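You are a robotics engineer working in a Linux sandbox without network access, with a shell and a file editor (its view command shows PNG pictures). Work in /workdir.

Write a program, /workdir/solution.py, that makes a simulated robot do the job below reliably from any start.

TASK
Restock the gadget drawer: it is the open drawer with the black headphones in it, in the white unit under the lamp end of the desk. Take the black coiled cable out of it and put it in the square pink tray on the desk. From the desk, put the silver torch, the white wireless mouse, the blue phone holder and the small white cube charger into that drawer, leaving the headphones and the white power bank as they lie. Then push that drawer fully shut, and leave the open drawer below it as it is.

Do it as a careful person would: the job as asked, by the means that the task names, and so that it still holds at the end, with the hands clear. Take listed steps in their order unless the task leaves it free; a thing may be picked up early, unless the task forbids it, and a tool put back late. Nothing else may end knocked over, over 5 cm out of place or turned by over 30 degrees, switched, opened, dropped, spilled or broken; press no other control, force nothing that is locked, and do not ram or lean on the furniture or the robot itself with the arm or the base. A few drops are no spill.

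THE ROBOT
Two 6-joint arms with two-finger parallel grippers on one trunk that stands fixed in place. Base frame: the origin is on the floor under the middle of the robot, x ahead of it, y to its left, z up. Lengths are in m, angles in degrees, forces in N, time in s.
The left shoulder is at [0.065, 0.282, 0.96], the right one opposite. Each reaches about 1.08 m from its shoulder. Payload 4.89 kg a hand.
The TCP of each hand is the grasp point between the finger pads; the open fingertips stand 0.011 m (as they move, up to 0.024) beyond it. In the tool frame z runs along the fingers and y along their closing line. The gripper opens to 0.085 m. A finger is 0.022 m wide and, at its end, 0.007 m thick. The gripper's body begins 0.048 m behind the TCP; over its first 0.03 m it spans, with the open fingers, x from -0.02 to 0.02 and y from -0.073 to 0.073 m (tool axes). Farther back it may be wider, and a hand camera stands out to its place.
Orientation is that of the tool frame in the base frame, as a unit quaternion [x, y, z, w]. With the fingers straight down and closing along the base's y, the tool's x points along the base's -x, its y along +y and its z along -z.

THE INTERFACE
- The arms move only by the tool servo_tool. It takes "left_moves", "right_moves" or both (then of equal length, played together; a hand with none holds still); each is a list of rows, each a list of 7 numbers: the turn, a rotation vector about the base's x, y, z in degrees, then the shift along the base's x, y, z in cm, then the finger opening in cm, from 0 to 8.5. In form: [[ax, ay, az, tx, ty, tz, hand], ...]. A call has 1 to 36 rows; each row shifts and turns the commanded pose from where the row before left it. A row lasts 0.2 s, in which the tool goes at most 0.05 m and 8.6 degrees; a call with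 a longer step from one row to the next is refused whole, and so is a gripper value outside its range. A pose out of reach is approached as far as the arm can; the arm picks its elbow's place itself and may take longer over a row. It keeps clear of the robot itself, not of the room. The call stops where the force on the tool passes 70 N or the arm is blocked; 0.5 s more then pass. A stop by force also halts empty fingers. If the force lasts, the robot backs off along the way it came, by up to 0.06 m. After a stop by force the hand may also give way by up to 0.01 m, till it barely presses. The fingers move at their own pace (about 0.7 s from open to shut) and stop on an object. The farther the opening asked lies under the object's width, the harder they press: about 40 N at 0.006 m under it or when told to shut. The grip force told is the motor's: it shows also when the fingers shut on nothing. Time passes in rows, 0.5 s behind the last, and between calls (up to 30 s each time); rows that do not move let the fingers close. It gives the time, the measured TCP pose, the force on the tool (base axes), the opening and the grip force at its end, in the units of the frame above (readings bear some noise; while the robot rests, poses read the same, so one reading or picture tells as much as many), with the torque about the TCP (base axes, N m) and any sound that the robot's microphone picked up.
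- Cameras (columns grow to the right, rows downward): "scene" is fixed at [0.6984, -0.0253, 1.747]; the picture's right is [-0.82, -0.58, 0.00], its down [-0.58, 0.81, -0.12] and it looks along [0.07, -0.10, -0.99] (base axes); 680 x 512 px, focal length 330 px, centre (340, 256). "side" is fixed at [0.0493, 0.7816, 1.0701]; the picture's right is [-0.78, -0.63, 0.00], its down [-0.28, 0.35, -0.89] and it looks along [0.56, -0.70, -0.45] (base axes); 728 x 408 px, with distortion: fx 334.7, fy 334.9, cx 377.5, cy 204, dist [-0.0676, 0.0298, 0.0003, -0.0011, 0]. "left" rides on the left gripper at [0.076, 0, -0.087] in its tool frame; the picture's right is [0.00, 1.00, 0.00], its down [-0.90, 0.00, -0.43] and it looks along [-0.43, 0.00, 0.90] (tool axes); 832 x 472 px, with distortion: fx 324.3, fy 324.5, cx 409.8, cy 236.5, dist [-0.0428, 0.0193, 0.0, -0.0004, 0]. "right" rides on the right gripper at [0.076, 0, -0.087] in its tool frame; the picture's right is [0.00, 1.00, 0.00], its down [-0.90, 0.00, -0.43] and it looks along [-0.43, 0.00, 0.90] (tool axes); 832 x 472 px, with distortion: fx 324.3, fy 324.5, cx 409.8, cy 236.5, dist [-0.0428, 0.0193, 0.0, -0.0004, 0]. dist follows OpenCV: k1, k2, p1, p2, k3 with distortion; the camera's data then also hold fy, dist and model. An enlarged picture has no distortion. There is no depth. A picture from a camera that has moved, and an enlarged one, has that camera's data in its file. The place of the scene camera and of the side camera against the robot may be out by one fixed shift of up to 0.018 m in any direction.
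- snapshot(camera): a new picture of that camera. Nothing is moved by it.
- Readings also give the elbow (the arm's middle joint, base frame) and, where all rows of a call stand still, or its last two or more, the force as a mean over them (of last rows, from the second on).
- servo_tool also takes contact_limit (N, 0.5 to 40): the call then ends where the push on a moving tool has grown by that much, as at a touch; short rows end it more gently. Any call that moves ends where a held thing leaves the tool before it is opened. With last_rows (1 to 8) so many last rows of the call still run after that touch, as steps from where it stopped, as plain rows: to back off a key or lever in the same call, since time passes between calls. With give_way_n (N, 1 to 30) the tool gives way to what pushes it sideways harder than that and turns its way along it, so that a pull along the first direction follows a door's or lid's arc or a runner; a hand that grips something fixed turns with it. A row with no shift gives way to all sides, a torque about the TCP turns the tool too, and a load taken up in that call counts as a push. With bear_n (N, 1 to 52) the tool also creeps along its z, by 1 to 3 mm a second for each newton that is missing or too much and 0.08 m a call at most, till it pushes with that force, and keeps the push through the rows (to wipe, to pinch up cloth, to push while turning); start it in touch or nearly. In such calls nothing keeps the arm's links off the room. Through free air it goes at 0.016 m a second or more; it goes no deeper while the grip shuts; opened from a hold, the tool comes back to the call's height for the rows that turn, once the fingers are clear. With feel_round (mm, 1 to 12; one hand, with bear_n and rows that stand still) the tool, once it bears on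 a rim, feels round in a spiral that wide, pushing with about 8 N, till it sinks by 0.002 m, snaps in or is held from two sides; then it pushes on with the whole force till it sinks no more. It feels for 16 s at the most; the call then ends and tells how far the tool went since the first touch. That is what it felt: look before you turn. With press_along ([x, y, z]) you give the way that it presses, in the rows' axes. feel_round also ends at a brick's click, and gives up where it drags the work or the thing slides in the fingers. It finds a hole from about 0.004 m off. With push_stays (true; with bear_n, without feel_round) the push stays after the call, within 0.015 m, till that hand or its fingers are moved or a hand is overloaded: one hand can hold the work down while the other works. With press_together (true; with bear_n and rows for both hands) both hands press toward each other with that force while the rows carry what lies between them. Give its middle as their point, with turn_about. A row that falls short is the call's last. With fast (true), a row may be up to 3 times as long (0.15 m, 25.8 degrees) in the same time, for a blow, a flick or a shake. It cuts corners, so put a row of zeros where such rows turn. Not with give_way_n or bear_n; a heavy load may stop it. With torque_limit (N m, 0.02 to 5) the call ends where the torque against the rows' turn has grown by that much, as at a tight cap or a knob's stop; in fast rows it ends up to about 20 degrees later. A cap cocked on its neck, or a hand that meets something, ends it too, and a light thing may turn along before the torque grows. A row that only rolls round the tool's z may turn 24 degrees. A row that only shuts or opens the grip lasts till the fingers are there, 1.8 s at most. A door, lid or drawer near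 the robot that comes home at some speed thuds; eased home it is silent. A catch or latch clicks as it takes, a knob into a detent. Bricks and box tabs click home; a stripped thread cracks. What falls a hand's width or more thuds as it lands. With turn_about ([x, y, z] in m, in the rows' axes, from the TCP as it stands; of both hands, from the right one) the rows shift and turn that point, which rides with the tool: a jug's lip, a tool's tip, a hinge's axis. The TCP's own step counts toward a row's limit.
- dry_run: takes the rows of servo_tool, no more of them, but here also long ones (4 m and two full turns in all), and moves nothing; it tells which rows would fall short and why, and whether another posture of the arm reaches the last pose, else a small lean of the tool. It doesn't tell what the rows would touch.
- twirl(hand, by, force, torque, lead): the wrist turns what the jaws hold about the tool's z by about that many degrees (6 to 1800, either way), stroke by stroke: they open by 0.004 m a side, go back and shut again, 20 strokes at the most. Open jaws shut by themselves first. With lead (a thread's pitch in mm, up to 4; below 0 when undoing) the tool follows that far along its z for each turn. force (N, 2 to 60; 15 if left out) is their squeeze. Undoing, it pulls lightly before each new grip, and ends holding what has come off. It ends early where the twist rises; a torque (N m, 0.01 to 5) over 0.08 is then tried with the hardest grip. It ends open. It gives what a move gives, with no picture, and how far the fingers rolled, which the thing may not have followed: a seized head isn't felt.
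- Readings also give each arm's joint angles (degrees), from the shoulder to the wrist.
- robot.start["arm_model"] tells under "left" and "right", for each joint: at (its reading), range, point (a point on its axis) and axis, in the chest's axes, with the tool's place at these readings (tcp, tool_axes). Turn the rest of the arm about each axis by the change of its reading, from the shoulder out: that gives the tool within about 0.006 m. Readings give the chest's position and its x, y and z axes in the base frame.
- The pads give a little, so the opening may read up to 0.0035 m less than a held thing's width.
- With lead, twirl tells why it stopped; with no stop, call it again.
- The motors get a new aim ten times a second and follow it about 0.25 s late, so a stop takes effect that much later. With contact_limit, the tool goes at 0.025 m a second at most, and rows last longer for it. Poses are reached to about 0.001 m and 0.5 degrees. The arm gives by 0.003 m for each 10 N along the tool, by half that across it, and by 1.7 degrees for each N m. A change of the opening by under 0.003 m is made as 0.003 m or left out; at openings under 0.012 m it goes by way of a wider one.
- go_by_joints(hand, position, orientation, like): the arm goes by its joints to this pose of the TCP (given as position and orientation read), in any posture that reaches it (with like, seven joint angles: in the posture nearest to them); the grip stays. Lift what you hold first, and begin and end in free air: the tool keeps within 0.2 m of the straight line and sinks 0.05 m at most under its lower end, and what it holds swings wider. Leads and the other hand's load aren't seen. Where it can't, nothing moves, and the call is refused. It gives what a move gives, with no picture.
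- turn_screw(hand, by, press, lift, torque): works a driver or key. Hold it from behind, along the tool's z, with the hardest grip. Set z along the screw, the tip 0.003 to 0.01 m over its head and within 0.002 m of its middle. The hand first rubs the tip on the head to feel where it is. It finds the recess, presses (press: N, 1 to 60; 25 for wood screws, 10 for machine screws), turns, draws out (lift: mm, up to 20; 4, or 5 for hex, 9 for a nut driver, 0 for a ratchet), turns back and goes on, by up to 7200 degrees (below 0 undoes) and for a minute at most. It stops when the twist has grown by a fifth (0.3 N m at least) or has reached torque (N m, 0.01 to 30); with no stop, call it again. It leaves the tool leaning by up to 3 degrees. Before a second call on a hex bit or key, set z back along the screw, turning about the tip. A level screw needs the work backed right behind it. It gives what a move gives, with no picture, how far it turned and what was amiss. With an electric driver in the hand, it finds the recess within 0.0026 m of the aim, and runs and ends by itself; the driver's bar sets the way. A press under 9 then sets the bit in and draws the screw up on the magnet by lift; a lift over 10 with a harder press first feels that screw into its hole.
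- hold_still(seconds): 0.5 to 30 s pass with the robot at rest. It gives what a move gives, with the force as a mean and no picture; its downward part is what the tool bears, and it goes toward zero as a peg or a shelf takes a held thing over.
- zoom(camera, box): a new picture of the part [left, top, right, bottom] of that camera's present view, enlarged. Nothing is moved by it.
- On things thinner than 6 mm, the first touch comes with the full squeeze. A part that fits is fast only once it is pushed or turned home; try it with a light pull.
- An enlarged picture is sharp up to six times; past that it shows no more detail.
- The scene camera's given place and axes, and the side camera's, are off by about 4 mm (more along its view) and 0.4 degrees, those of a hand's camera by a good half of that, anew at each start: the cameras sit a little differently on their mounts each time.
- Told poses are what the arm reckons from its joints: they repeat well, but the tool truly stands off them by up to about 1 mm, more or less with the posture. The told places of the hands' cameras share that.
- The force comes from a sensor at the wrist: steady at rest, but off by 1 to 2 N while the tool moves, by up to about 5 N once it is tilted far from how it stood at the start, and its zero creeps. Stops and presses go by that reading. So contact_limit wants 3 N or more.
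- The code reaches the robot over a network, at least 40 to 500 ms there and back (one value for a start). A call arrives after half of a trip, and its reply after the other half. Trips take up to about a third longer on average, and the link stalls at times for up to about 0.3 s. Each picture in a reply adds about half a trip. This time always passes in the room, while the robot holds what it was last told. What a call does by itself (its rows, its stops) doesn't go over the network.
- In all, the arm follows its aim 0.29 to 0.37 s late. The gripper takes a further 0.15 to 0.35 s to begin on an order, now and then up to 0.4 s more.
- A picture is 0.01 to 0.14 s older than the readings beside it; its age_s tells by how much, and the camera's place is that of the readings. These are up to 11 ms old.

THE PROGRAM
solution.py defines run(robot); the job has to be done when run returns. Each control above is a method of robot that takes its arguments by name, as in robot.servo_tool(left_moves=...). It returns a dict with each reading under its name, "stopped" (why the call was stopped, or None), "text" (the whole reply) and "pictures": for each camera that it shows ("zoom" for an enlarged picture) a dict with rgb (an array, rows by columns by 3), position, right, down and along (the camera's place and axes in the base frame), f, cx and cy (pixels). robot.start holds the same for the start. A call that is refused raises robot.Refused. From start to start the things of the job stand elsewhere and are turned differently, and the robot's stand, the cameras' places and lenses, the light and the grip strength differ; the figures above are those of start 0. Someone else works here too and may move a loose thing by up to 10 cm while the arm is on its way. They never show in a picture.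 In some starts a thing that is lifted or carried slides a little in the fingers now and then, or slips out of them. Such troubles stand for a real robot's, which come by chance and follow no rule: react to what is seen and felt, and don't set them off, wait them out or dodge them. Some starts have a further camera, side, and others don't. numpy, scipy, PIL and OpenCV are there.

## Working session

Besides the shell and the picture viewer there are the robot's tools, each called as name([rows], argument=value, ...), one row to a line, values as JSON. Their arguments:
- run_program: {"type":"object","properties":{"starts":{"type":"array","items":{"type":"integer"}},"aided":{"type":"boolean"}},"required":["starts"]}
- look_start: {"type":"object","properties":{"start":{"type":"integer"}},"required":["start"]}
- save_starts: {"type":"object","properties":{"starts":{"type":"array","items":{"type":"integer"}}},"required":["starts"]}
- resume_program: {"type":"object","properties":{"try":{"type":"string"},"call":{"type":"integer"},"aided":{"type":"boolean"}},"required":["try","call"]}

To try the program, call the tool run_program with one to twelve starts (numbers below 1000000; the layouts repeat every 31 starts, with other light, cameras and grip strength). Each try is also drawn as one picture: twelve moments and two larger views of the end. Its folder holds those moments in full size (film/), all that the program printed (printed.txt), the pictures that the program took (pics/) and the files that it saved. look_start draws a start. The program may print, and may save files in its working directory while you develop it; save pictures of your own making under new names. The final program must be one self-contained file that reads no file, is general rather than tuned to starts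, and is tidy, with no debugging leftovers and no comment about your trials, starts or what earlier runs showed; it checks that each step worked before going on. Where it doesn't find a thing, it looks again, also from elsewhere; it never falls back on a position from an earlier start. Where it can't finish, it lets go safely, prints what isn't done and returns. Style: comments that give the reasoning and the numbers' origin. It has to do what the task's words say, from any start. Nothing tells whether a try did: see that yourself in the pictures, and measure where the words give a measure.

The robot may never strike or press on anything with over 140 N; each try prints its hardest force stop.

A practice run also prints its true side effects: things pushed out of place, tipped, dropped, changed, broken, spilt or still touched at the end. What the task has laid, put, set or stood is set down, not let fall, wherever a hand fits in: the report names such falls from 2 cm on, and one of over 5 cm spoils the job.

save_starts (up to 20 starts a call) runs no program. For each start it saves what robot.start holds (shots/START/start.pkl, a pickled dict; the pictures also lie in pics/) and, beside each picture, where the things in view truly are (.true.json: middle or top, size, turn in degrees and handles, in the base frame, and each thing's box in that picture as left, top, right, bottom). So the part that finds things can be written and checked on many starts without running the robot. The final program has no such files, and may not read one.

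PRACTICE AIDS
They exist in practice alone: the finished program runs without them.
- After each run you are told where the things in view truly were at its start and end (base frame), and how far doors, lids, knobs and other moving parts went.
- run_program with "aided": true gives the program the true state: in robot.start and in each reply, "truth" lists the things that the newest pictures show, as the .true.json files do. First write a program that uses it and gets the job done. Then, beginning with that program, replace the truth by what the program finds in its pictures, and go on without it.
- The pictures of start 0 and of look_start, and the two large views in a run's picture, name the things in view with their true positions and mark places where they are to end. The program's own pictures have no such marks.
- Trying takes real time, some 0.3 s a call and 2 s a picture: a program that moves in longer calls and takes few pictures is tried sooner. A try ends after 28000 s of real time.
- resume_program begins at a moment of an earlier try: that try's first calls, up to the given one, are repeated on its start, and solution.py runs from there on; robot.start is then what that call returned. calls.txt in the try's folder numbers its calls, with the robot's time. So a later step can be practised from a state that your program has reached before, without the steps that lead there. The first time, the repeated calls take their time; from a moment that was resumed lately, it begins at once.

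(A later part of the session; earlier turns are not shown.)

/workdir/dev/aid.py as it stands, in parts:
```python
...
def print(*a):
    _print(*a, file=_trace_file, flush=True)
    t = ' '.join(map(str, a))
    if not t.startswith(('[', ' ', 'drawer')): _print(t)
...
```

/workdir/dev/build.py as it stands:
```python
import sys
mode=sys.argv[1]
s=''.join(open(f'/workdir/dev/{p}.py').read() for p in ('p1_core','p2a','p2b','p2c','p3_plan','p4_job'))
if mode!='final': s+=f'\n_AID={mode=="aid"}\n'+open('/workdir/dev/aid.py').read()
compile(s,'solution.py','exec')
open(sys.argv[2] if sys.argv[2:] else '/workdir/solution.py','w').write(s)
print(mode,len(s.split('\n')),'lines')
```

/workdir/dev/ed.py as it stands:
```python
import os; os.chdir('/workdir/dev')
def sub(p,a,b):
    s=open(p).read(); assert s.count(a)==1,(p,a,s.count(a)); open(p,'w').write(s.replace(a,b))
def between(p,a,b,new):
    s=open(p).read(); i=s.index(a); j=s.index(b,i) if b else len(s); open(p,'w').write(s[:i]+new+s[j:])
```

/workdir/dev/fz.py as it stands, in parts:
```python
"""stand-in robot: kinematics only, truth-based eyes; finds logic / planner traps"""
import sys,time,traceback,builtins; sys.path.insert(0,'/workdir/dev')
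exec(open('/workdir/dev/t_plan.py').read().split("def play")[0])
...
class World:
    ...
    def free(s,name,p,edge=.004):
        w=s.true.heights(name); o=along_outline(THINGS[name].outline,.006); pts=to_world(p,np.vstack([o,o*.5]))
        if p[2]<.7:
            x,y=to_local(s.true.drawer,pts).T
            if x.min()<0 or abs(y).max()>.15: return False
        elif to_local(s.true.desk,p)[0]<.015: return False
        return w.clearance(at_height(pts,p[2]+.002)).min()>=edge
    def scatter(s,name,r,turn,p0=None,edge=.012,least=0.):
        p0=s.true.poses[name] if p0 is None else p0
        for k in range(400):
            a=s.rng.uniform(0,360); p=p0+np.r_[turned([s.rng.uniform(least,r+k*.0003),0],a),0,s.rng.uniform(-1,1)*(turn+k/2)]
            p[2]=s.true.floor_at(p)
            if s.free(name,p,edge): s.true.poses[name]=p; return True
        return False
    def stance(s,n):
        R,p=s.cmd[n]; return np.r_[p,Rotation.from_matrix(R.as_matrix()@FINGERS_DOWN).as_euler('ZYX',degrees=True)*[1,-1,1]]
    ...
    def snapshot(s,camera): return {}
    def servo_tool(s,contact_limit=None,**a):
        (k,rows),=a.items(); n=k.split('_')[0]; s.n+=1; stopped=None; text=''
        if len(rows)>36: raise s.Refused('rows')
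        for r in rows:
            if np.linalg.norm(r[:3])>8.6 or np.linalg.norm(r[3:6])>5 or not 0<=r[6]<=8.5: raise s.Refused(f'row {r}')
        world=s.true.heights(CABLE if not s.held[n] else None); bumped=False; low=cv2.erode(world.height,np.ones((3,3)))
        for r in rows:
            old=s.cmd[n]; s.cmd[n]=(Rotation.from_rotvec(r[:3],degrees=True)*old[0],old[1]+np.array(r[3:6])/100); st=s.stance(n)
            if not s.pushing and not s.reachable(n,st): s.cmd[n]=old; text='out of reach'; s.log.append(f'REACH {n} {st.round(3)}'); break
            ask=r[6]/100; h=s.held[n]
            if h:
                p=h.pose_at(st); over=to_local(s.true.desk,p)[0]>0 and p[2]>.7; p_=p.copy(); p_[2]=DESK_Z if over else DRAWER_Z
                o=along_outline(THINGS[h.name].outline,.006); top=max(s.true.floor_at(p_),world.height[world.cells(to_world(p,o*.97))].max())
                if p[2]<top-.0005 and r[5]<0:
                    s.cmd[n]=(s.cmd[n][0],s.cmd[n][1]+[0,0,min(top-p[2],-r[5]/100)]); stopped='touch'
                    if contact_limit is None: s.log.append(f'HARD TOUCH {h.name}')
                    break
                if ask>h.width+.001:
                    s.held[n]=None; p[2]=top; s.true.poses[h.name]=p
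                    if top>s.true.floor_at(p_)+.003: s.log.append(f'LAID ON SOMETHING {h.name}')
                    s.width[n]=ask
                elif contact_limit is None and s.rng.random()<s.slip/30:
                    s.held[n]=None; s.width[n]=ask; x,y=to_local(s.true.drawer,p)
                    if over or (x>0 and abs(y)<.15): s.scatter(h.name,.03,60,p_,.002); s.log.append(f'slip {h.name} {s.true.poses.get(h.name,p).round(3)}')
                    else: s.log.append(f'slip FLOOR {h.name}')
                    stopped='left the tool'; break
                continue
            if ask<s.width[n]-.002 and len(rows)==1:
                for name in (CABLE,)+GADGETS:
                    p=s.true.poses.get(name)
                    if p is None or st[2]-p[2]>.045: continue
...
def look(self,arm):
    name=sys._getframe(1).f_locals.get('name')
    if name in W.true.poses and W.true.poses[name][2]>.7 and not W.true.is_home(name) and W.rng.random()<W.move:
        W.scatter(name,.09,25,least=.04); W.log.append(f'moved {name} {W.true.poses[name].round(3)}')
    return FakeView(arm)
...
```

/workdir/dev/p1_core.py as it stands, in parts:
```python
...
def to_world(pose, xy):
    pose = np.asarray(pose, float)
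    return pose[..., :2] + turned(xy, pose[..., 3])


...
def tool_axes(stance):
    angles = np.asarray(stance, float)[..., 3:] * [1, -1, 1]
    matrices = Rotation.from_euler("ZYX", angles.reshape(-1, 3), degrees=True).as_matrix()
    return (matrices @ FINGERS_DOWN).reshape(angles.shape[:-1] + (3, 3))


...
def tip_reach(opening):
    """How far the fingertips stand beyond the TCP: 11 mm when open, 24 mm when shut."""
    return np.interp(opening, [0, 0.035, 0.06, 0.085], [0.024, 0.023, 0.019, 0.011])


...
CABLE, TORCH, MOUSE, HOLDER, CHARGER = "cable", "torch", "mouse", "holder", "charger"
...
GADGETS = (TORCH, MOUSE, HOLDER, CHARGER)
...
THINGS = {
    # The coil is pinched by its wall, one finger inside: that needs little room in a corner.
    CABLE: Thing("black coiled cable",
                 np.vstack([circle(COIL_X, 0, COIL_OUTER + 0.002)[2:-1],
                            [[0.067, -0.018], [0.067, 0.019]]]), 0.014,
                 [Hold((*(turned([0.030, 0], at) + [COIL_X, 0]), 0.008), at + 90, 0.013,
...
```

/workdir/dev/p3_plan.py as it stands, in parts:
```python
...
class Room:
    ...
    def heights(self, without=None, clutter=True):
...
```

run_program(starts=[0,2,8,12], aided=true)

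```text
start 0: the program ran to its end; ended at 93 s after 57 calls; force stops 0; side effects: none; picture: runs/024_start0/film.png
truly, at the start (base frame, m): coiled cable middle [0.413, 0.305, 0.294], turned -104.0 degrees; pink tray top [0.875, -0.07, 0.737], turned -90.0 degrees; torch middle [0.834, -0.46, 0.756], turned 18.0 degrees; inside of the left unit middle drawer top [0.625, 0.25, 0.287], turned -90.0 degrees; white wireless mouse middle [0.976, -0.226, 0.751], turned 101.0 degrees; blue phone holder middle [0.863, 0.039, 0.745], turned 4.0 degrees; small white charger middle [0.949, 0.114, 0.747], turned 153.0 degrees; left unit middle drawer middle [0.608, 0.25, 0.331], slid to 0.41 (shut 0.0, open 0.42); sticky notes middle [0.84, 0.33, 0.739], turned -82.0 degrees; lid middle [0.99, 0.36, 0.944], turned -90.0 degrees; marker pen middle [0.87, 0.19, 0.743], turned -20.0 degrees; water bottle middle [0.99, 0.36, 0.84], turned -90.0 degrees; pink tray middle [0.875, -0.07, 0.749], turned -90.0 degrees; mug middle [1.05, 0.25, 0.781], turned 50.0 degrees
truly, at the end (base frame, m): coiled cable middle [0.413, 0.305, 0.294], turned -104.0 degrees; pink tray top [0.875, -0.07, 0.737], turned -90.0 degrees; torch middle [0.813, -0.483, 0.756], turned 20.0 degrees; inside of the left unit middle drawer top [0.625, 0.25, 0.287], turned -90.0 degrees; white wireless mouse middle [0.976, -0.226, 0.751], turned 101.0 degrees; blue phone holder middle [0.882, 0.111, 0.745], turned 5.0 degrees; small white charger middle [0.958, 0.147, 0.747], turned 153.0 degrees; left unit middle drawer middle [0.608, 0.25, 0.331], slid to 0.41 (shut 0.0, open 0.42); marker pen middle [0.87, 0.19, 0.743], turned -20.0 degrees; mug middle [1.05, 0.25, 0.781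], turned 50.0 degrees; lid middle [0.99, 0.36, 0.944], turned -90.0 degrees; water bottle middle [0.99, 0.36, 0.84], turned -90.0 degrees; sticky notes middle [0.84, 0.33, 0.739], turned -82.0 degrees; pink phone middle [1.115, 0.05, 0.741], turned -87.0 degrees; pink tray middle [0.875, -0.07, 0.749], turned -90.0 degrees; highlighter middle [0.88, 0.18, 0.581], turned 5.0 degrees
truly, parts that move: left unit middle drawer slides from 0 (shut) to 420 (open) mm: 410 at the start, 410 to 410 on the way, 410 at the end; wireless mouse scroll wheel turns from 0 (shut) to 360 (open) degrees: 0 at the start, 0 to 0 on the way, 0 at the end; tester key slides from 0 (shut) to 2 (open) mm: -0 at the start, -0 to -0 on the way, -0 at the end; battery charger switch slides from 0 (shut) to 12 (open) mm: 0 at the start, 0 to 0 on the way, 0 at the end; left unit top drawer slides from 0 (shut) to 420 (open) mm: 0 at the start, 0 to 0 on the way, 0 at the end
torch right pitch 0.0 asked [-31. -16.] got [-27. -15.] turn 3.0
mouse neither arm can take the white wireless mouse where it lies
holder the fingers did not come to rest on the blue phone holder
charger left pitch 14.0 asked [  7. -34.] got [  7. -33.] turn 0.0

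start 2: the program ran to its end; ended at 138 s after 77 calls; force stops 0; side effects: none; picture: runs/024_start2/film.png
truly, at the start (base frame, m): coiled cable middle [0.419, 0.314, 0.294], turned -140.0 degrees; pink tray top [0.775, -0.07, 0.737], turned -90.0 degrees; torch middle [0.718, -0.43, 0.756], turned -156.0 degrees; inside of the left unit middle drawer top [0.525, 0.25, 0.287], turned -90.0 degrees; white wireless mouse middle [0.715, -0.2, 0.751], turned -90.0 degrees; blue phone holder middle [0.695, 0.041, 0.745], turned -95.0 degrees; small white charger middle [0.898, -0.019, 0.747], turned 24.0 degrees; left unit middle drawer middle [0.508, 0.25, 0.331], slid to 0.41 (shut 0.0, open 0.42); wireless mouse scroll wheel middle [0.715, -0.227, 0.756], turned to 0.0 degrees (shut 0.0, open 360.0); sticky notes middle [0.74, 0.33, 0.739], turned -82.0 degrees; lid middle [0.89, 0.36, 0.944], turned -90.0 degrees; marker pen middle [0.77, 0.19, 0.743], turned -20.0 degrees; pink tray middle [0.775, -0.07, 0.749], turned -90.0 degrees; water bottle middle [0.89, 0.36, 0.84], turned -90.0 degrees; mug middle [0.95, 0.25, 0.781], turned 50.0 degrees
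truly, at the end (base frame, m): coiled cable middle [0.419, 0.314, 0.294], turned -140.0 degrees; pink tray top [0.775, -0.07, 0.737], turned -90.0 degrees; torch middle [0.726, -0.4, 0.756], turned -149.0 degrees; inside of the left unit middle drawer top [0.525, 0.25, 0.287], turned -90.0 degrees; white wireless mouse middle [0.747, -0.201, 0.751], turned -97.0 degrees; blue phone holder middle [0.725, 0.058, 0.745], turned -95.0 degrees; small white charger middle [0.886, -0.047, 0.747], turned 25.0 degrees; left unit middle drawer middle [0.508, 0.25, 0.331], slid to 0.41 (shut 0.0, open 0.42); pink tray middle [0.775, -0.07, 0.749], turned -90.0 degrees; wireless mouse scroll wheel middle [0.744, -0.228, 0.756], turned to -0.0 degrees (shut 0.0, open 360.0); pink phone middle [1.015, 0.05, 0.741], turned -87.0 degrees; pink desk mat middle [1.115, -0.1, 0.735], turned -90.0 degrees; marker pen middle [0.77, 0.19, 0.743], turned -20.0 degrees; laptop middle [1.113, -0.188, 0.744], turned -93.0 degrees; mug middle [0.95, 0.25, 0.781], turned 50.0 degrees; portable hard drive middle [1.19, 0.09, 0.742], turned -92.0 degrees
truly, parts that move: left unit middle drawer slides from 0 (shut) to 420 (open) mm: 410 at the start, 410 to 410 on the way, 410 at the end; wireless mouse scroll wheel turns from 0 (shut) to 360 (open) degrees: 0 at the start, 0 to 0 on the way, -0 at the end; tester key slides from 0 (shut) to 2 (open) mm: -0 at the start, -0 to -0 on the way, -0 at the end; battery charger switch slides from 0 (shut) to 12 (open) mm: 0 at the start, 0 to 0 on the way, 0 at the end; left unit top drawer slides from 0 (shut) to 420 (open) mm: 0 at the start, 0 to 0 on the way, 0 at the end
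torch right pitch 0.0 asked [-23. -27.] got [-20. -23.] turn 7.0
mouse right pitch 0.0 asked [ 0. 35.] got [ 2. 32.] turn -7.0
holder left pitch 0.0 asked [ 20. -28.] got [ 20. -28.] turn 1.0
charger right pitch 14.0 asked [-29. -20.] got [-23. -19.] turn 0.0

start 8: the program ran to its end; ended at 131 s after 72 calls; force stops 0; side effects: none; picture: runs/024_start8/film.png
truly, at the start (base frame, m): coiled cable middle [0.435, 0.343, 0.294], turned -29.0 degrees; pink tray top [0.825, -0.07, 0.737], turned -90.0 degrees; torch middle [0.757, -0.493, 0.756], turned 151.0 degrees; inside of the left unit middle drawer top [0.575, 0.25, 0.287], turned -90.0 degrees; white wireless mouse middle [0.881, -0.32, 0.751], turned 144.0 degrees; blue phone holder middle [0.788, 0.054, 0.745], turned 87.0 degrees; small white charger middle [0.858, 0.12, 0.747], turned 89.0 degrees; left unit middle drawer middle [0.558, 0.25, 0.331], slid to 0.41 (shut 0.0, open 0.42); sticky notes middle [0.79, 0.33, 0.739], turned -82.0 degrees; lid middle [0.94, 0.36, 0.944], turned -90.0 degrees; water bottle middle [0.94, 0.36, 0.84], turned -90.0 degrees; marker pen middle [0.82, 0.19, 0.743], turned -20.0 degrees; pink tray middle [0.825, -0.07, 0.749], turned -90.0 degrees; wireless mouse scroll wheel middle [0.859, -0.304, 0.756], turned to 0.0 degrees (shut 0.0, open 360.0); mug middle [1.0, 0.25, 0.781], turned 50.0 degrees
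truly, at the end (base frame, m): coiled cable middle [0.435, 0.343, 0.294], turned -29.0 degrees; pink tray top [0.825, -0.07, 0.737], turned -90.0 degrees; torch middle [0.788, -0.563, 0.756], turned 151.0 degrees; inside of the left unit middle drawer top [0.575, 0.25, 0.287], turned -90.0 degrees; white wireless mouse middle [0.881, -0.285, 0.751], turned 146.0 degrees; blue phone holder middle [0.764, 0.079, 0.745], turned 87.0 degrees; small white charger middle [0.858, 0.086, 0.747], turned 89.0 degrees; left unit middle drawer middle [0.558, 0.25, 0.331], slid to 0.41 (shut 0.0, open 0.42); marker pen middle [0.82, 0.19, 0.743], turned -20.0 degrees; pink tray middle [0.825, -0.07, 0.749], turned -90.0 degrees; mug middle [1.0, 0.25, 0.781], turned 50.0 degrees; pink phone middle [1.065, 0.05, 0.741], turned -87.0 degrees; lid middle [0.94, 0.36, 0.944], turned -90.0 degrees; water bottle middle [0.94, 0.36, 0.84], turned -90.0 degrees; sticky notes middle [0.79, 0.33, 0.739], turned -82.0 degrees; left unit top drawer middle [0.968, 0.25, 0.602], slid to 0.0 (shut 0.0, open 0.42)
truly, parts that move: left unit middle drawer slides from 0 (shut) to 420 (open) mm: 410 at the start, 410 to 410 on the way, 410 at the end; wireless mouse scroll wheel turns from 0 (shut) to 360 (open) degrees: 0 at the start, 0 to 0 on the way, -0 at the end; tester key slides from 0 (shut) to 2 (open) mm: -0 at the start, -0 to -0 on the way, -0 at the end; battery charger switch slides from 0 (shut) to 12 (open) mm: 0 at the start, 0 to 0 on the way, 0 at the end; left unit top drawer slides from 0 (shut) to 420 (open) mm: 0 at the start, 0 to 0 on the way, 0 at the end
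torch right pitch 0.0 asked [-34.  10.] got [-61.  47.] turn 0.0
mouse right pitch 0.0 asked [ 21. -28.] got [ 20. -28.] turn 2.0
holder left pitch 0.0 asked [23. 26.] got [23. 25.] turn 1.0
charger left pitch 0.0 asked [-35.  -0.] got [-34.   1.] turn -1.0

start 12: the program ran to its end; ended at 119 s after 72 calls; force stops 0; side effects: none; picture: runs/024_start12/film.png
truly, at the start (base frame, m): coiled cable middle [0.374, 0.239, 0.294], turned -139.0 degrees; pink tray top [0.825, -0.12, 0.737], turned -90.0 degrees; torch middle [0.756, -0.565, 0.756], turned -129.0 degrees; inside of the left unit middle drawer top [0.575, 0.2, 0.287], turned -90.0 degrees; white wireless mouse middle [0.778, -0.378, 0.751], turned 21.0 degrees; blue phone holder middle [0.79, 0.049, 0.745], turned 109.0 degrees; small white charger middle [0.929, 0.056, 0.747], turned 163.0 degrees; left unit middle drawer middle [0.558, 0.2, 0.331], slid to 0.41 (shut 0.0, open 0.42); lid middle [0.94, 0.31, 0.944], turned -90.0 degrees; pink tray middle [0.825, -0.12, 0.749], turned -90.0 degrees; sticky notes middle [0.79, 0.28, 0.739], turned -82.0 degrees; wireless mouse scroll wheel middle [0.803, -0.369, 0.756], turned to 0.0 degrees (shut 0.0, open 360.0); water bottle middle [0.94, 0.31, 0.84], turned -90.0 degrees; marker pen middle [0.82, 0.14, 0.743], turned -20.0 degrees
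truly, at the end (base frame, m): coiled cable middle [0.374, 0.239, 0.294], turned -139.0 degrees; pink tray top [0.825, -0.12, 0.737], turned -90.0 degrees; torch middle [0.788, -0.567, 0.756], turned -135.0 degrees; inside of the left unit middle drawer top [0.575, 0.2, 0.287], turned -90.0 degrees; white wireless mouse middle [0.802, -0.355, 0.751], turned 20.0 degrees; blue phone holder middle [0.76, 0.066, 0.745], turned 109.0 degrees; small white charger middle [0.954, 0.081, 0.747], turned 163.0 degrees; left unit middle drawer middle [0.558, 0.2, 0.331], slid to 0.41 (shut 0.0, open 0.42); mug middle [1.0, 0.2, 0.781], turned 50.0 degrees; marker pen middle [0.82, 0.14, 0.743], turned -20.0 degrees; lid middle [0.94, 0.31, 0.944], turned -90.0 degrees; water bottle middle [0.94, 0.31, 0.84], turned -90.0 degrees; pink phone middle [1.065, 0.0, 0.741], turned -87.0 degrees; sticky notes middle [0.79, 0.28, 0.739], turned -82.0 degrees; pink tray middle [0.825, -0.12, 0.749], turned -90.0 degrees; left unit top drawer middle [0.968, 0.2, 0.602], slid to 0.0 (shut 0.0, open 0.42)
truly, parts that move: left unit middle drawer slides from 0 (shut) to 420 (open) mm: 410 at the start, 410 to 410 on the way, 410 at the end; wireless mouse scroll wheel turns from 0 (shut) to 360 (open) degrees: 0 at the start, 0 to 0 on the way, 0 at the end; tester key slides from 0 (shut) to 2 (open) mm: -0 at the start, -0 to -0 on the way, -0 at the end; battery charger switch slides from 0 (shut) to 12 (open) mm: 0 at the start, 0 to 0 on the way, 0 at the end; left unit top drawer slides from 0 (shut) to 420 (open) mm: 0 at the start, 0 to 0 on the way, 0 at the end
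torch right pitch 0.0 asked [-20.  28.] got [-17.  28.] turn -8.0
mouse right pitch 0.0 asked [32. 15.] got [30. 12.] turn -0.0
holder left pitch 0.0 asked [26. 23.] got [26. 23.] turn 0.0
charger left pitch 14.0 asked [-16. -31.] got [-17. -31.] turn 0.0
```

```bash
cd /workdir; grep -v survey runs/024_start8/trace.txt | head -14 | cut -c1-200; grep right runs/024_start8/servo.txt | sed -n 4,16p | cut -c1-150; echo; grep -v survey runs/024_start0/trace.txt | cut -c1-200;  tail -22 runs/024_start0/servo.txt | cut -c1-150; ls runs/024_start8/pics | grep png | tr '\n' ' '
```

```text
[4] t=4.2 find_furniture True
      note update torch [  0.758  -0.493   0.734 151.5  ] 0.71 ok err [1.1 0.1 0.  0.5]
[31] t=55.9 still_there torch True
[31] t=55.9 approach torch right stance [ 0.776 -0.502  0.785] [332.   0.   0.] open 0.020 w 0.02 cost 11.3 gripw 0.0201 DRAG [ 0.025 -0.025]
      note update torch [  0.79   -0.563   0.734 151.867] 0.72 ok err [ 1.7 -0.2  0.   0.9]
[37] t=68.4 drag 
      note update mouse [  0.882  -0.32    0.734 143.642] 0.77 ok err [ 1.1 -0.4  0.  -0.4]
[42] t=75.3 still_there mouse True
[42] t=75.3 approach mouse right stance [ 0.895 -0.33   0.788] [324.   0.   0.] open 0.030 w 0.03 cost 11.2 gripw 0.0296 DRAG [0.    0.035]
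      note update mouse [  0.883  -0.285   0.734 146.081] 0.79 ok err [ 1.6 -0.4  0.   0.1]
[48] t=87.8 drag 
      note update holder [ 0.789  0.054  0.734 86.68 ] 0.82 ok err [ 0.5 -0.4  0.  -0.3]
[55] t=100.0 still_there holder True
[55] t=100.0 approach holder left stance [0.789 0.054 0.781] [267.   0.   0.] open 0.016 w 0.016 cost 11.2 gripw 0.016 DRAG [-0.025  0.025]
25 39.6 right [0.7392, -0.5224, 1.02] F [-0.1, 0.2, -0.1] w 0.0852 0.0 ask 8.5 rows 8 
28 52.6 right [0.7768, -0.5024, 0.9047] F [-0.4, 0.4, -0.6] w 0.0852 0.0 ask 8.5 rows 8 
30 55.9 right [0.7758, -0.5025, 0.8501] F [-0.3, 0.5, -0.1] w 0.0201 0.1 ask 2.0 rows 4 
32 61.0 right [0.7764, -0.5022, 0.7836] F [0.2, 0.2, -0.3] w 0.0201 0.1 ask 2.0 rows 20 stopped in row 19 (right hand): the force on the tool changed 
33 62.1 right [0.7761, -0.5021, 0.7837] F [-0.2, 1.0, 4.7] w 0.0201 0.1 ask 2.0 rows 1 
34 65.0 right [0.8003, -0.5266, 0.7723] F [-0.5, -0.1, 0.3] w 0.0201 0.0 ask 2.0 rows 10 
35 66.6 right [0.8002, -0.5264, 0.7926] F [-0.3, 0.0, -0.7] w 0.0201 0.0 ask 2.0 rows 4 
36 68.4 right [0.8001, -0.5263, 0.8926] F [-0.6, -0.5, -1.0] w 0.0852 0.1 ask 8.5 rows 4 
39 72.2 right [0.8954, -0.3299, 0.9076] F [0.4, 0.2, -0.6] w 0.0852 0.1 ask 8.5 rows 8 
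41 75.3 right [0.8954, -0.3302, 0.8437] F [-0.4, 0.2, 0.3] w 0.0296 0.0 ask 3.0 rows 4 
43 79.8 right [0.8954, -0.3301, 0.7903] F [-1.1, 0.2, 0.7] w 0.0296 0.2 ask 3.0 rows 18 stopped in row 16 (right hand): the force on the tool changed 
44 80.9 right [0.8955, -0.3301, 0.7901] F [-0.8, 0.0, 3.4] w 0.0296 0.2 ask 3.0 rows 1 
45 83.8 right [0.8956, -0.2967, 0.7893] F [-0.1, -2.2, 6.2] w 0.0299 0.9 ask 3.0 rows 10 

[4] t=3.2 find_furniture True
      note update torch [ 0.834 -0.46   0.734 17.961] 0.83 ok err [ 0.5 -0.5  0.  -0. ]
[31] t=47.4 still_there torch True
[31] t=47.4 approach torch right stance [ 0.815 -0.467  0.785] [18.  0.  0.] open 0.020 w 0.02 cost 11.2 gripw 0.02 DRAG [-0.025 -0.025]
      note update torch [ 0.814 -0.483  0.734 21.334] 0.83 ok err [ 0.5 -0.3  0.   1.3]
[37] t=59.2 drag 
      note update holder [  0.862   0.039   0.734 184.427] 0.84 ok err [-0.5  0.   0.   0.4]
[44] t=72.3 still_there holder True
[44] t=72.3 approach holder left stance [0.862 0.039 0.781] [364.   0.   0.] open 0.016 w 0.016 cost 12.0 gripw 0.0159 DRAG [-0.03   0.017]
      note update charger [  0.948   0.114   0.734 152.66 ] 0.76 ok err [-1.   0.5  0.  -0.3]
      note refresh holder [0.882 0.11  0.734 4.862] 0.71 ok err [ 0.5 -0.5  0.  -0.1]
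[51] t=82.5 still_there charger True
[51] t=82.5 approach charger left stance [0.936 0.121 0.783] [333.  14.   0.] open 0.012 w 0.012 cost 12.0 gripw 0.0125 DRAG [0.009 0.034]
      note update charger [  0.957   0.147   0.734 152.718] 0.83 ok err [-1.4  0.3  0.  -0.3]
[57] t=92.6 drag 
19 26.4 right [0.786, -0.0509, 1.02] F [-0.1, -1.4, 0.0] w 0.0853 0.0 ask 8.5 rows 19 
22 29.4 right [0.7866, -0.3017, 1.0201] F [-0.2, -0.5, -0.1] w 0.0853 0.1 ask 8.5 rows 10 
25 32.0 right [0.786, -0.5209, 1.0201] F [-0.1, -0.7, 0.2] w 0.0853 0.0 ask 8.5 rows 8 
28 44.6 right [0.8159, -0.4672, 0.9052] F [0.1, -0.3, 0.1] w 0.0853 0.1 ask 8.5 rows 8 
30 47.4 right [0.8152, -0.4667, 0.8492] F [0.4, -0.2, 0.4] w 0.02 0.0 ask 2.0 rows 4 
32 52.0 right [0.8148, -0.467, 0.7853] F [0.3, -0.1, 1.1] w 0.02 0.1 ask 2.0 rows 20 stopped in row 19 (right hand): the force on the tool changed by 
33 52.9 right [0.8148, -0.467, 0.7852] F [-1.1, -0.5, 4.3] w 0.0203 0.9 ask 2.0 rows 1 
34 55.6 right [0.7913, -0.4908, 0.785] F [1.8, 0.9, 5.2] w 0.0203 0.8 ask 2.0 rows 10 
35 57.0 right [0.7903, -0.4915, 0.8015] F [0.1, 0.0, -0.6] w 0.02 0.1 ask 2.0 rows 4 
36 59.2 right [0.7911, -0.4913, 0.9015] F [0.1, 0.0, 0.2] w 0.0853 0.1 ask 8.5 rows 4 
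39 63.4 right [0.4497, -0.546, 0.9996] F [0.0, -0.3, 0.4] w 0.0853 0.0 ask 8.5 rows 13 
41 68.9 left [0.8624, 0.0392, 0.9008] F [0.0, 0.2, -0.4] w 0.0853 0.1 ask 8.5 rows 19 
43 72.3 left [0.8622, 0.038, 0.8232] F [0.0, -0.1, -0.3] w 0.0159 0.2 ask 1.6 rows 4 
45 76.1 left [0.8626, 0.0388, 0.7711] F [-0.3, -0.1, -0.2] w 0.0159 0.2 ask 1.6 rows 15 
46 77.8 left [0.8619, 0.0394, 0.8445] F [-0.3, -0.2, -0.9] w 0.0159 0.0 ask 1.6 rows 5 
48 80.5 left [0.9097, 0.1325, 0.8984] F [-0.6, 0.0, -1.2] w 0.0853 0.0 ask 8.5 rows 9 
50 82.5 left [0.9272, 0.1252, 0.8278] F [-0.6, 1.0, -0.7] w 0.0125 0.1 ask 1.2 rows 4 
52 86.0 left [0.9362, 0.121, 0.7862] F [0.2, 0.9, 0.6] w 0.0125 0.0 ask 1.2 rows 16 stopped in row 14 (left hand): the force on the tool changed by as
53 86.9 left [0.9366, 0.1205, 0.786] F [-0.7, 1.9, 2.8] w 0.0125 0.0 ask 1.2 rows 1 
54 89.6 left [0.946, 0.1522, 0.786] F [0.0, -2.2, 7.1] w 0.0125 0.1 ask 1.2 rows 10 
55 91.1 left [0.9413, 0.1556, 0.8011] F [-0.3, 0.7, -1.6] w 0.0125 0.1 ask 1.2 rows 4 
56 92.6 left [0.9194, 0.1671, 0.8984] F [-0.2, -0.2, -0.9] w 0.0853 0.0 ask 8.5 rows 4 
000_left.png 000_right.png 000_scene.png 000_side.png 002_left.png 004_left.png 011_left.png 014_left.png 018_left.png 024_right.png 028_right.png 032_right.png 036_right.png 039_right.png 047_right.png 051_right.png 053_right.png 061_right.png 067_left.png 070_left.png 078_left.png 082_left.png 084_left.png 092_left.png 
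```

```bash
cd /workdir; python3 - <<'E'
from PIL import Image
im=Image.new('RGB',(1664,944))
for k,f in enumerate(['024_start8/pics/036_right','024_start8/pics/039_right','024_start8/pics/047_right','024_start2/pics/047_right']):
    try: im.paste(Image.open(f'/workdir/runs/{f}.png'),((k%2)*832,(k//2)*472))
    except Exception as e: print(e)
im.save('/workdir/v/a.png')
E
```

```text
[Errno 2] No such file or directory: '/workdir/runs/024_start2/pics/047_right.png'
```

View /workdir/v/a.png

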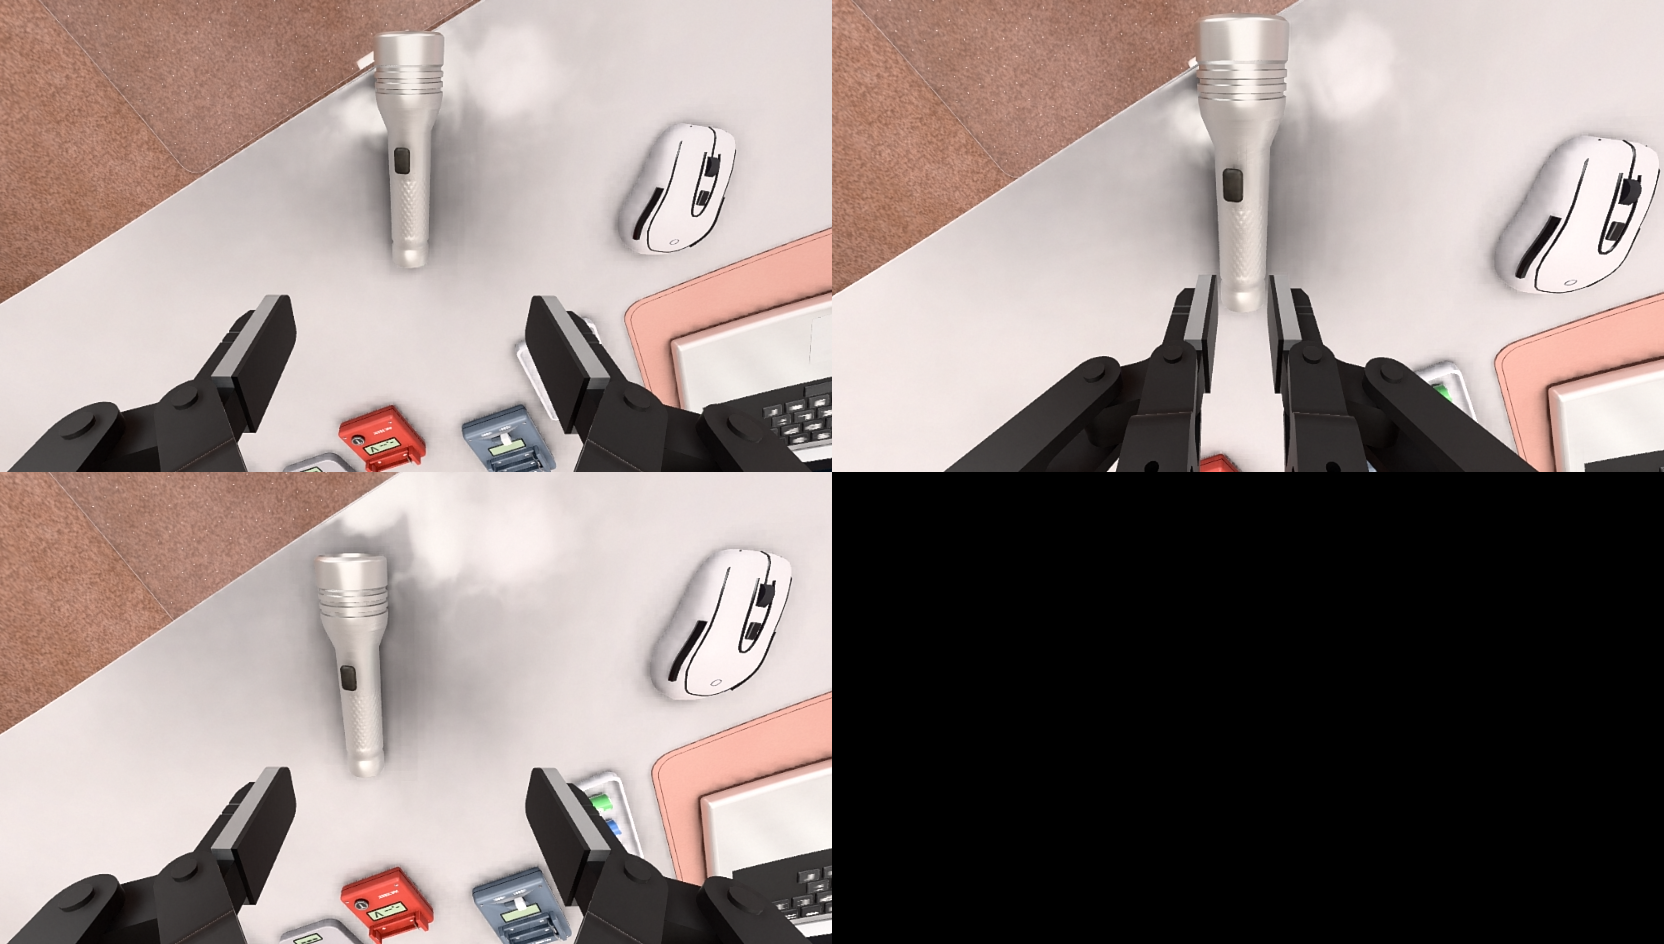

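```bash
cd /workdir; export OMP_NUM_THREADS=1; python3 - <<'E'
import sys; sys.path.insert(0,'/workdir/dev')
from ed import *
sub('fz.py','def servo_tool(s,contact_limit=None,**a):','def servo_tool(s,contact_limit=None,bear_n=None,**a):')
sub('fz.py','''        world=s.true.heights(CABLE if not s.held[n] else None); bumped=False''','''        st=s.stance(n); tip=st[:3]+tool_axes(st)[:,2]*tip_reach(s.width[n]); perched=None
        for name in GADGETS:
            p=s.true.poses.get(name); pe=THINGS[name].perch
            if p is not None and not s.held[n] and abs(s.width[n]-pe.width)<.001:
                z=p[2]+pe.point[2]; d=tool_axes(st)[:,2]; xy=tip[:2]+d[:2]*(z-tip[2])/d[2]
                if np.linalg.norm(xy-to_world(p,pe.point[:2]))<.012 and abs(tip[2]-z)<.1: perched=name; zp=z
        if bear_n and perched:
            shift=np.sum(rows,0)[3:5]/100
            if np.linalg.norm(shift)>.005:
                p=s.true.poses[perched]+np.r_[shift*s.rng.uniform(.85,1),0,0]; ok=s.free(perched,p,.0005); s.true.poses[perched]=p
                s.log.append(f'drag {perched} {shift.round(3)}' + ('' if ok else ' INTO SOMETHING'))
        world=s.true.heights(perched or (CABLE if not s.held[n] else None)); bumped=False''')
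sub('fz.py','''            s.width[n]=ask
            if s.pushing:''','''            s.width[n]=ask
            if perched and contact_limit and (st[:3]+tool_axes(st)[:,2]*tip_reach(ask))[2]<zp-.001: s.cmd[n]=old; stopped='touch'; break
            if s.pushing:''')
sub('fz.py','W.scatter(name,.09,25,least=.04)','W.scatter(name,.09,float(os.environ.get("TURN",25)),least=.03,edge=float(os.environ.get("EDGE",.012)))')
E
python3 dev/build.py log; EDGE=.002 TURN=3 timeout 570 python3 dev/fz.py 0 28 0.05 0.25
```

```text
log 2116 lines
2 OK 130 calls 16s
      moved torch [  0.69    0.189   0.734 -41.071]
      moved torch [  0.656   0.167   0.734 -42.842]
      Trouble: the silver torch is not seen twice in one place
      left: {} desk [0.64 0.25]
5 OK 149 calls 17s
      moved mouse [  0.769  -0.249   0.734 -93.078]
      moved mouse [  0.811  -0.256   0.734 -95.04 ]
      Trouble: the white wireless mouse is not seen twice in one place
      left: {} desk [0.69 0.2 ]
6 OK 127 calls 13s
      moved mouse [  0.748  -0.204   0.734 -88.346]
      moved mouse [  0.712  -0.15    0.734 -89.169]
      Trouble: the white wireless mouse is not seen twice in one place
      left: {} desk [0.69 0.3 ]
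11 OK 138 calls 15s
      moved torch [  0.988  -0.41    0.734 -64.711]
      moved torch [0.9   0.032 0.734 5.029]
      drag torch [0.01  0.017]
      left: {} desk [0.74 0.25]
15 FAIL 217 calls 17s
      moved mouse [ 0.752 -0.523  0.734 74.97 ]
      HARD TOUCH mouse
      Trouble: the left hand was stopped on its way
      LAID ON SOMETHING mouse
      Trouble: the white wireless mouse was not found
      HARD TOUCH charger
      Trouble: the left hand was stopped on its way
      LAID ON SOMETHING charger
      Trouble: the small white cube charger was not found
      Trouble: the white wireless mouse was not found
      Not done: the white wireless mouse is not in the drawer; the small white cube charger is not in the drawer; the drawer is not shut
      left: {'mouse': [-0.156, -0.006, 0.362, -89.257], 'charger': [-0.168, -0.06, 0.397, 89.758]} desk [0.69 0.2 ]
17 OK 124 calls 12s
      moved torch [ 0.837 -0.438  0.734  3.032]
      moved torch [ 0.814  0.03   0.734 21.299]
      drag torch [0.043 0.025]
      left: {} desk [0.74 0.25]
18 OK 138 calls 11s
      moved charger [  0.9    -0.019   0.734 138.808]
      moved charger [  0.902   0.032   0.734 139.582]
      Trouble: the small white cube charger is not seen twice in one place
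      left: {} desk [0.74 0.2 ]
19 OK 147 calls 14s
      moved charger [   1.012    0.009    0.734 -156.669]
      moved charger [   0.981    0.03     0.734 -154.753]
      Trouble: the small white cube charger is not seen twice in one place
      Trouble: the fingers met something on their way to the small white cube charger
      left: {} desk [0.74 0.3 ]
21 FAIL 166 calls 15s
      moved charger [   1.083   -0.035    0.734 -156.931]
      Trouble: neither arm can take the small white cube charger where it lies
      Not done: the small white cube charger is not in the drawer; the drawer is not shut
      left: {'charger': [0.343, -0.235, 0.734, -156.931]} desk [0.74 0.2 ]
23 OK 161 calls 15s
      moved torch [  0.75   -0.24    0.734 -18.423]
      drag torch [ 0.   -0.02]
      moved mouse [  0.756  -0.188   0.734 -89.081]
      moved mouse [  0.806  -0.212   0.734 -86.148]
      Trouble: the white wireless mouse is not seen twice in one place
      left: {} desk [0.69 0.3 ]
25 OK 122 calls 10s
      moved torch [0.81  0.116 0.734 2.032]
      moved torch [0.759 0.154 0.734 2.313]
      Trouble: the silver torch is not seen twice in one place
      left: {} desk [0.74 0.3 ]
good 26 of 28 cpu 340
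```

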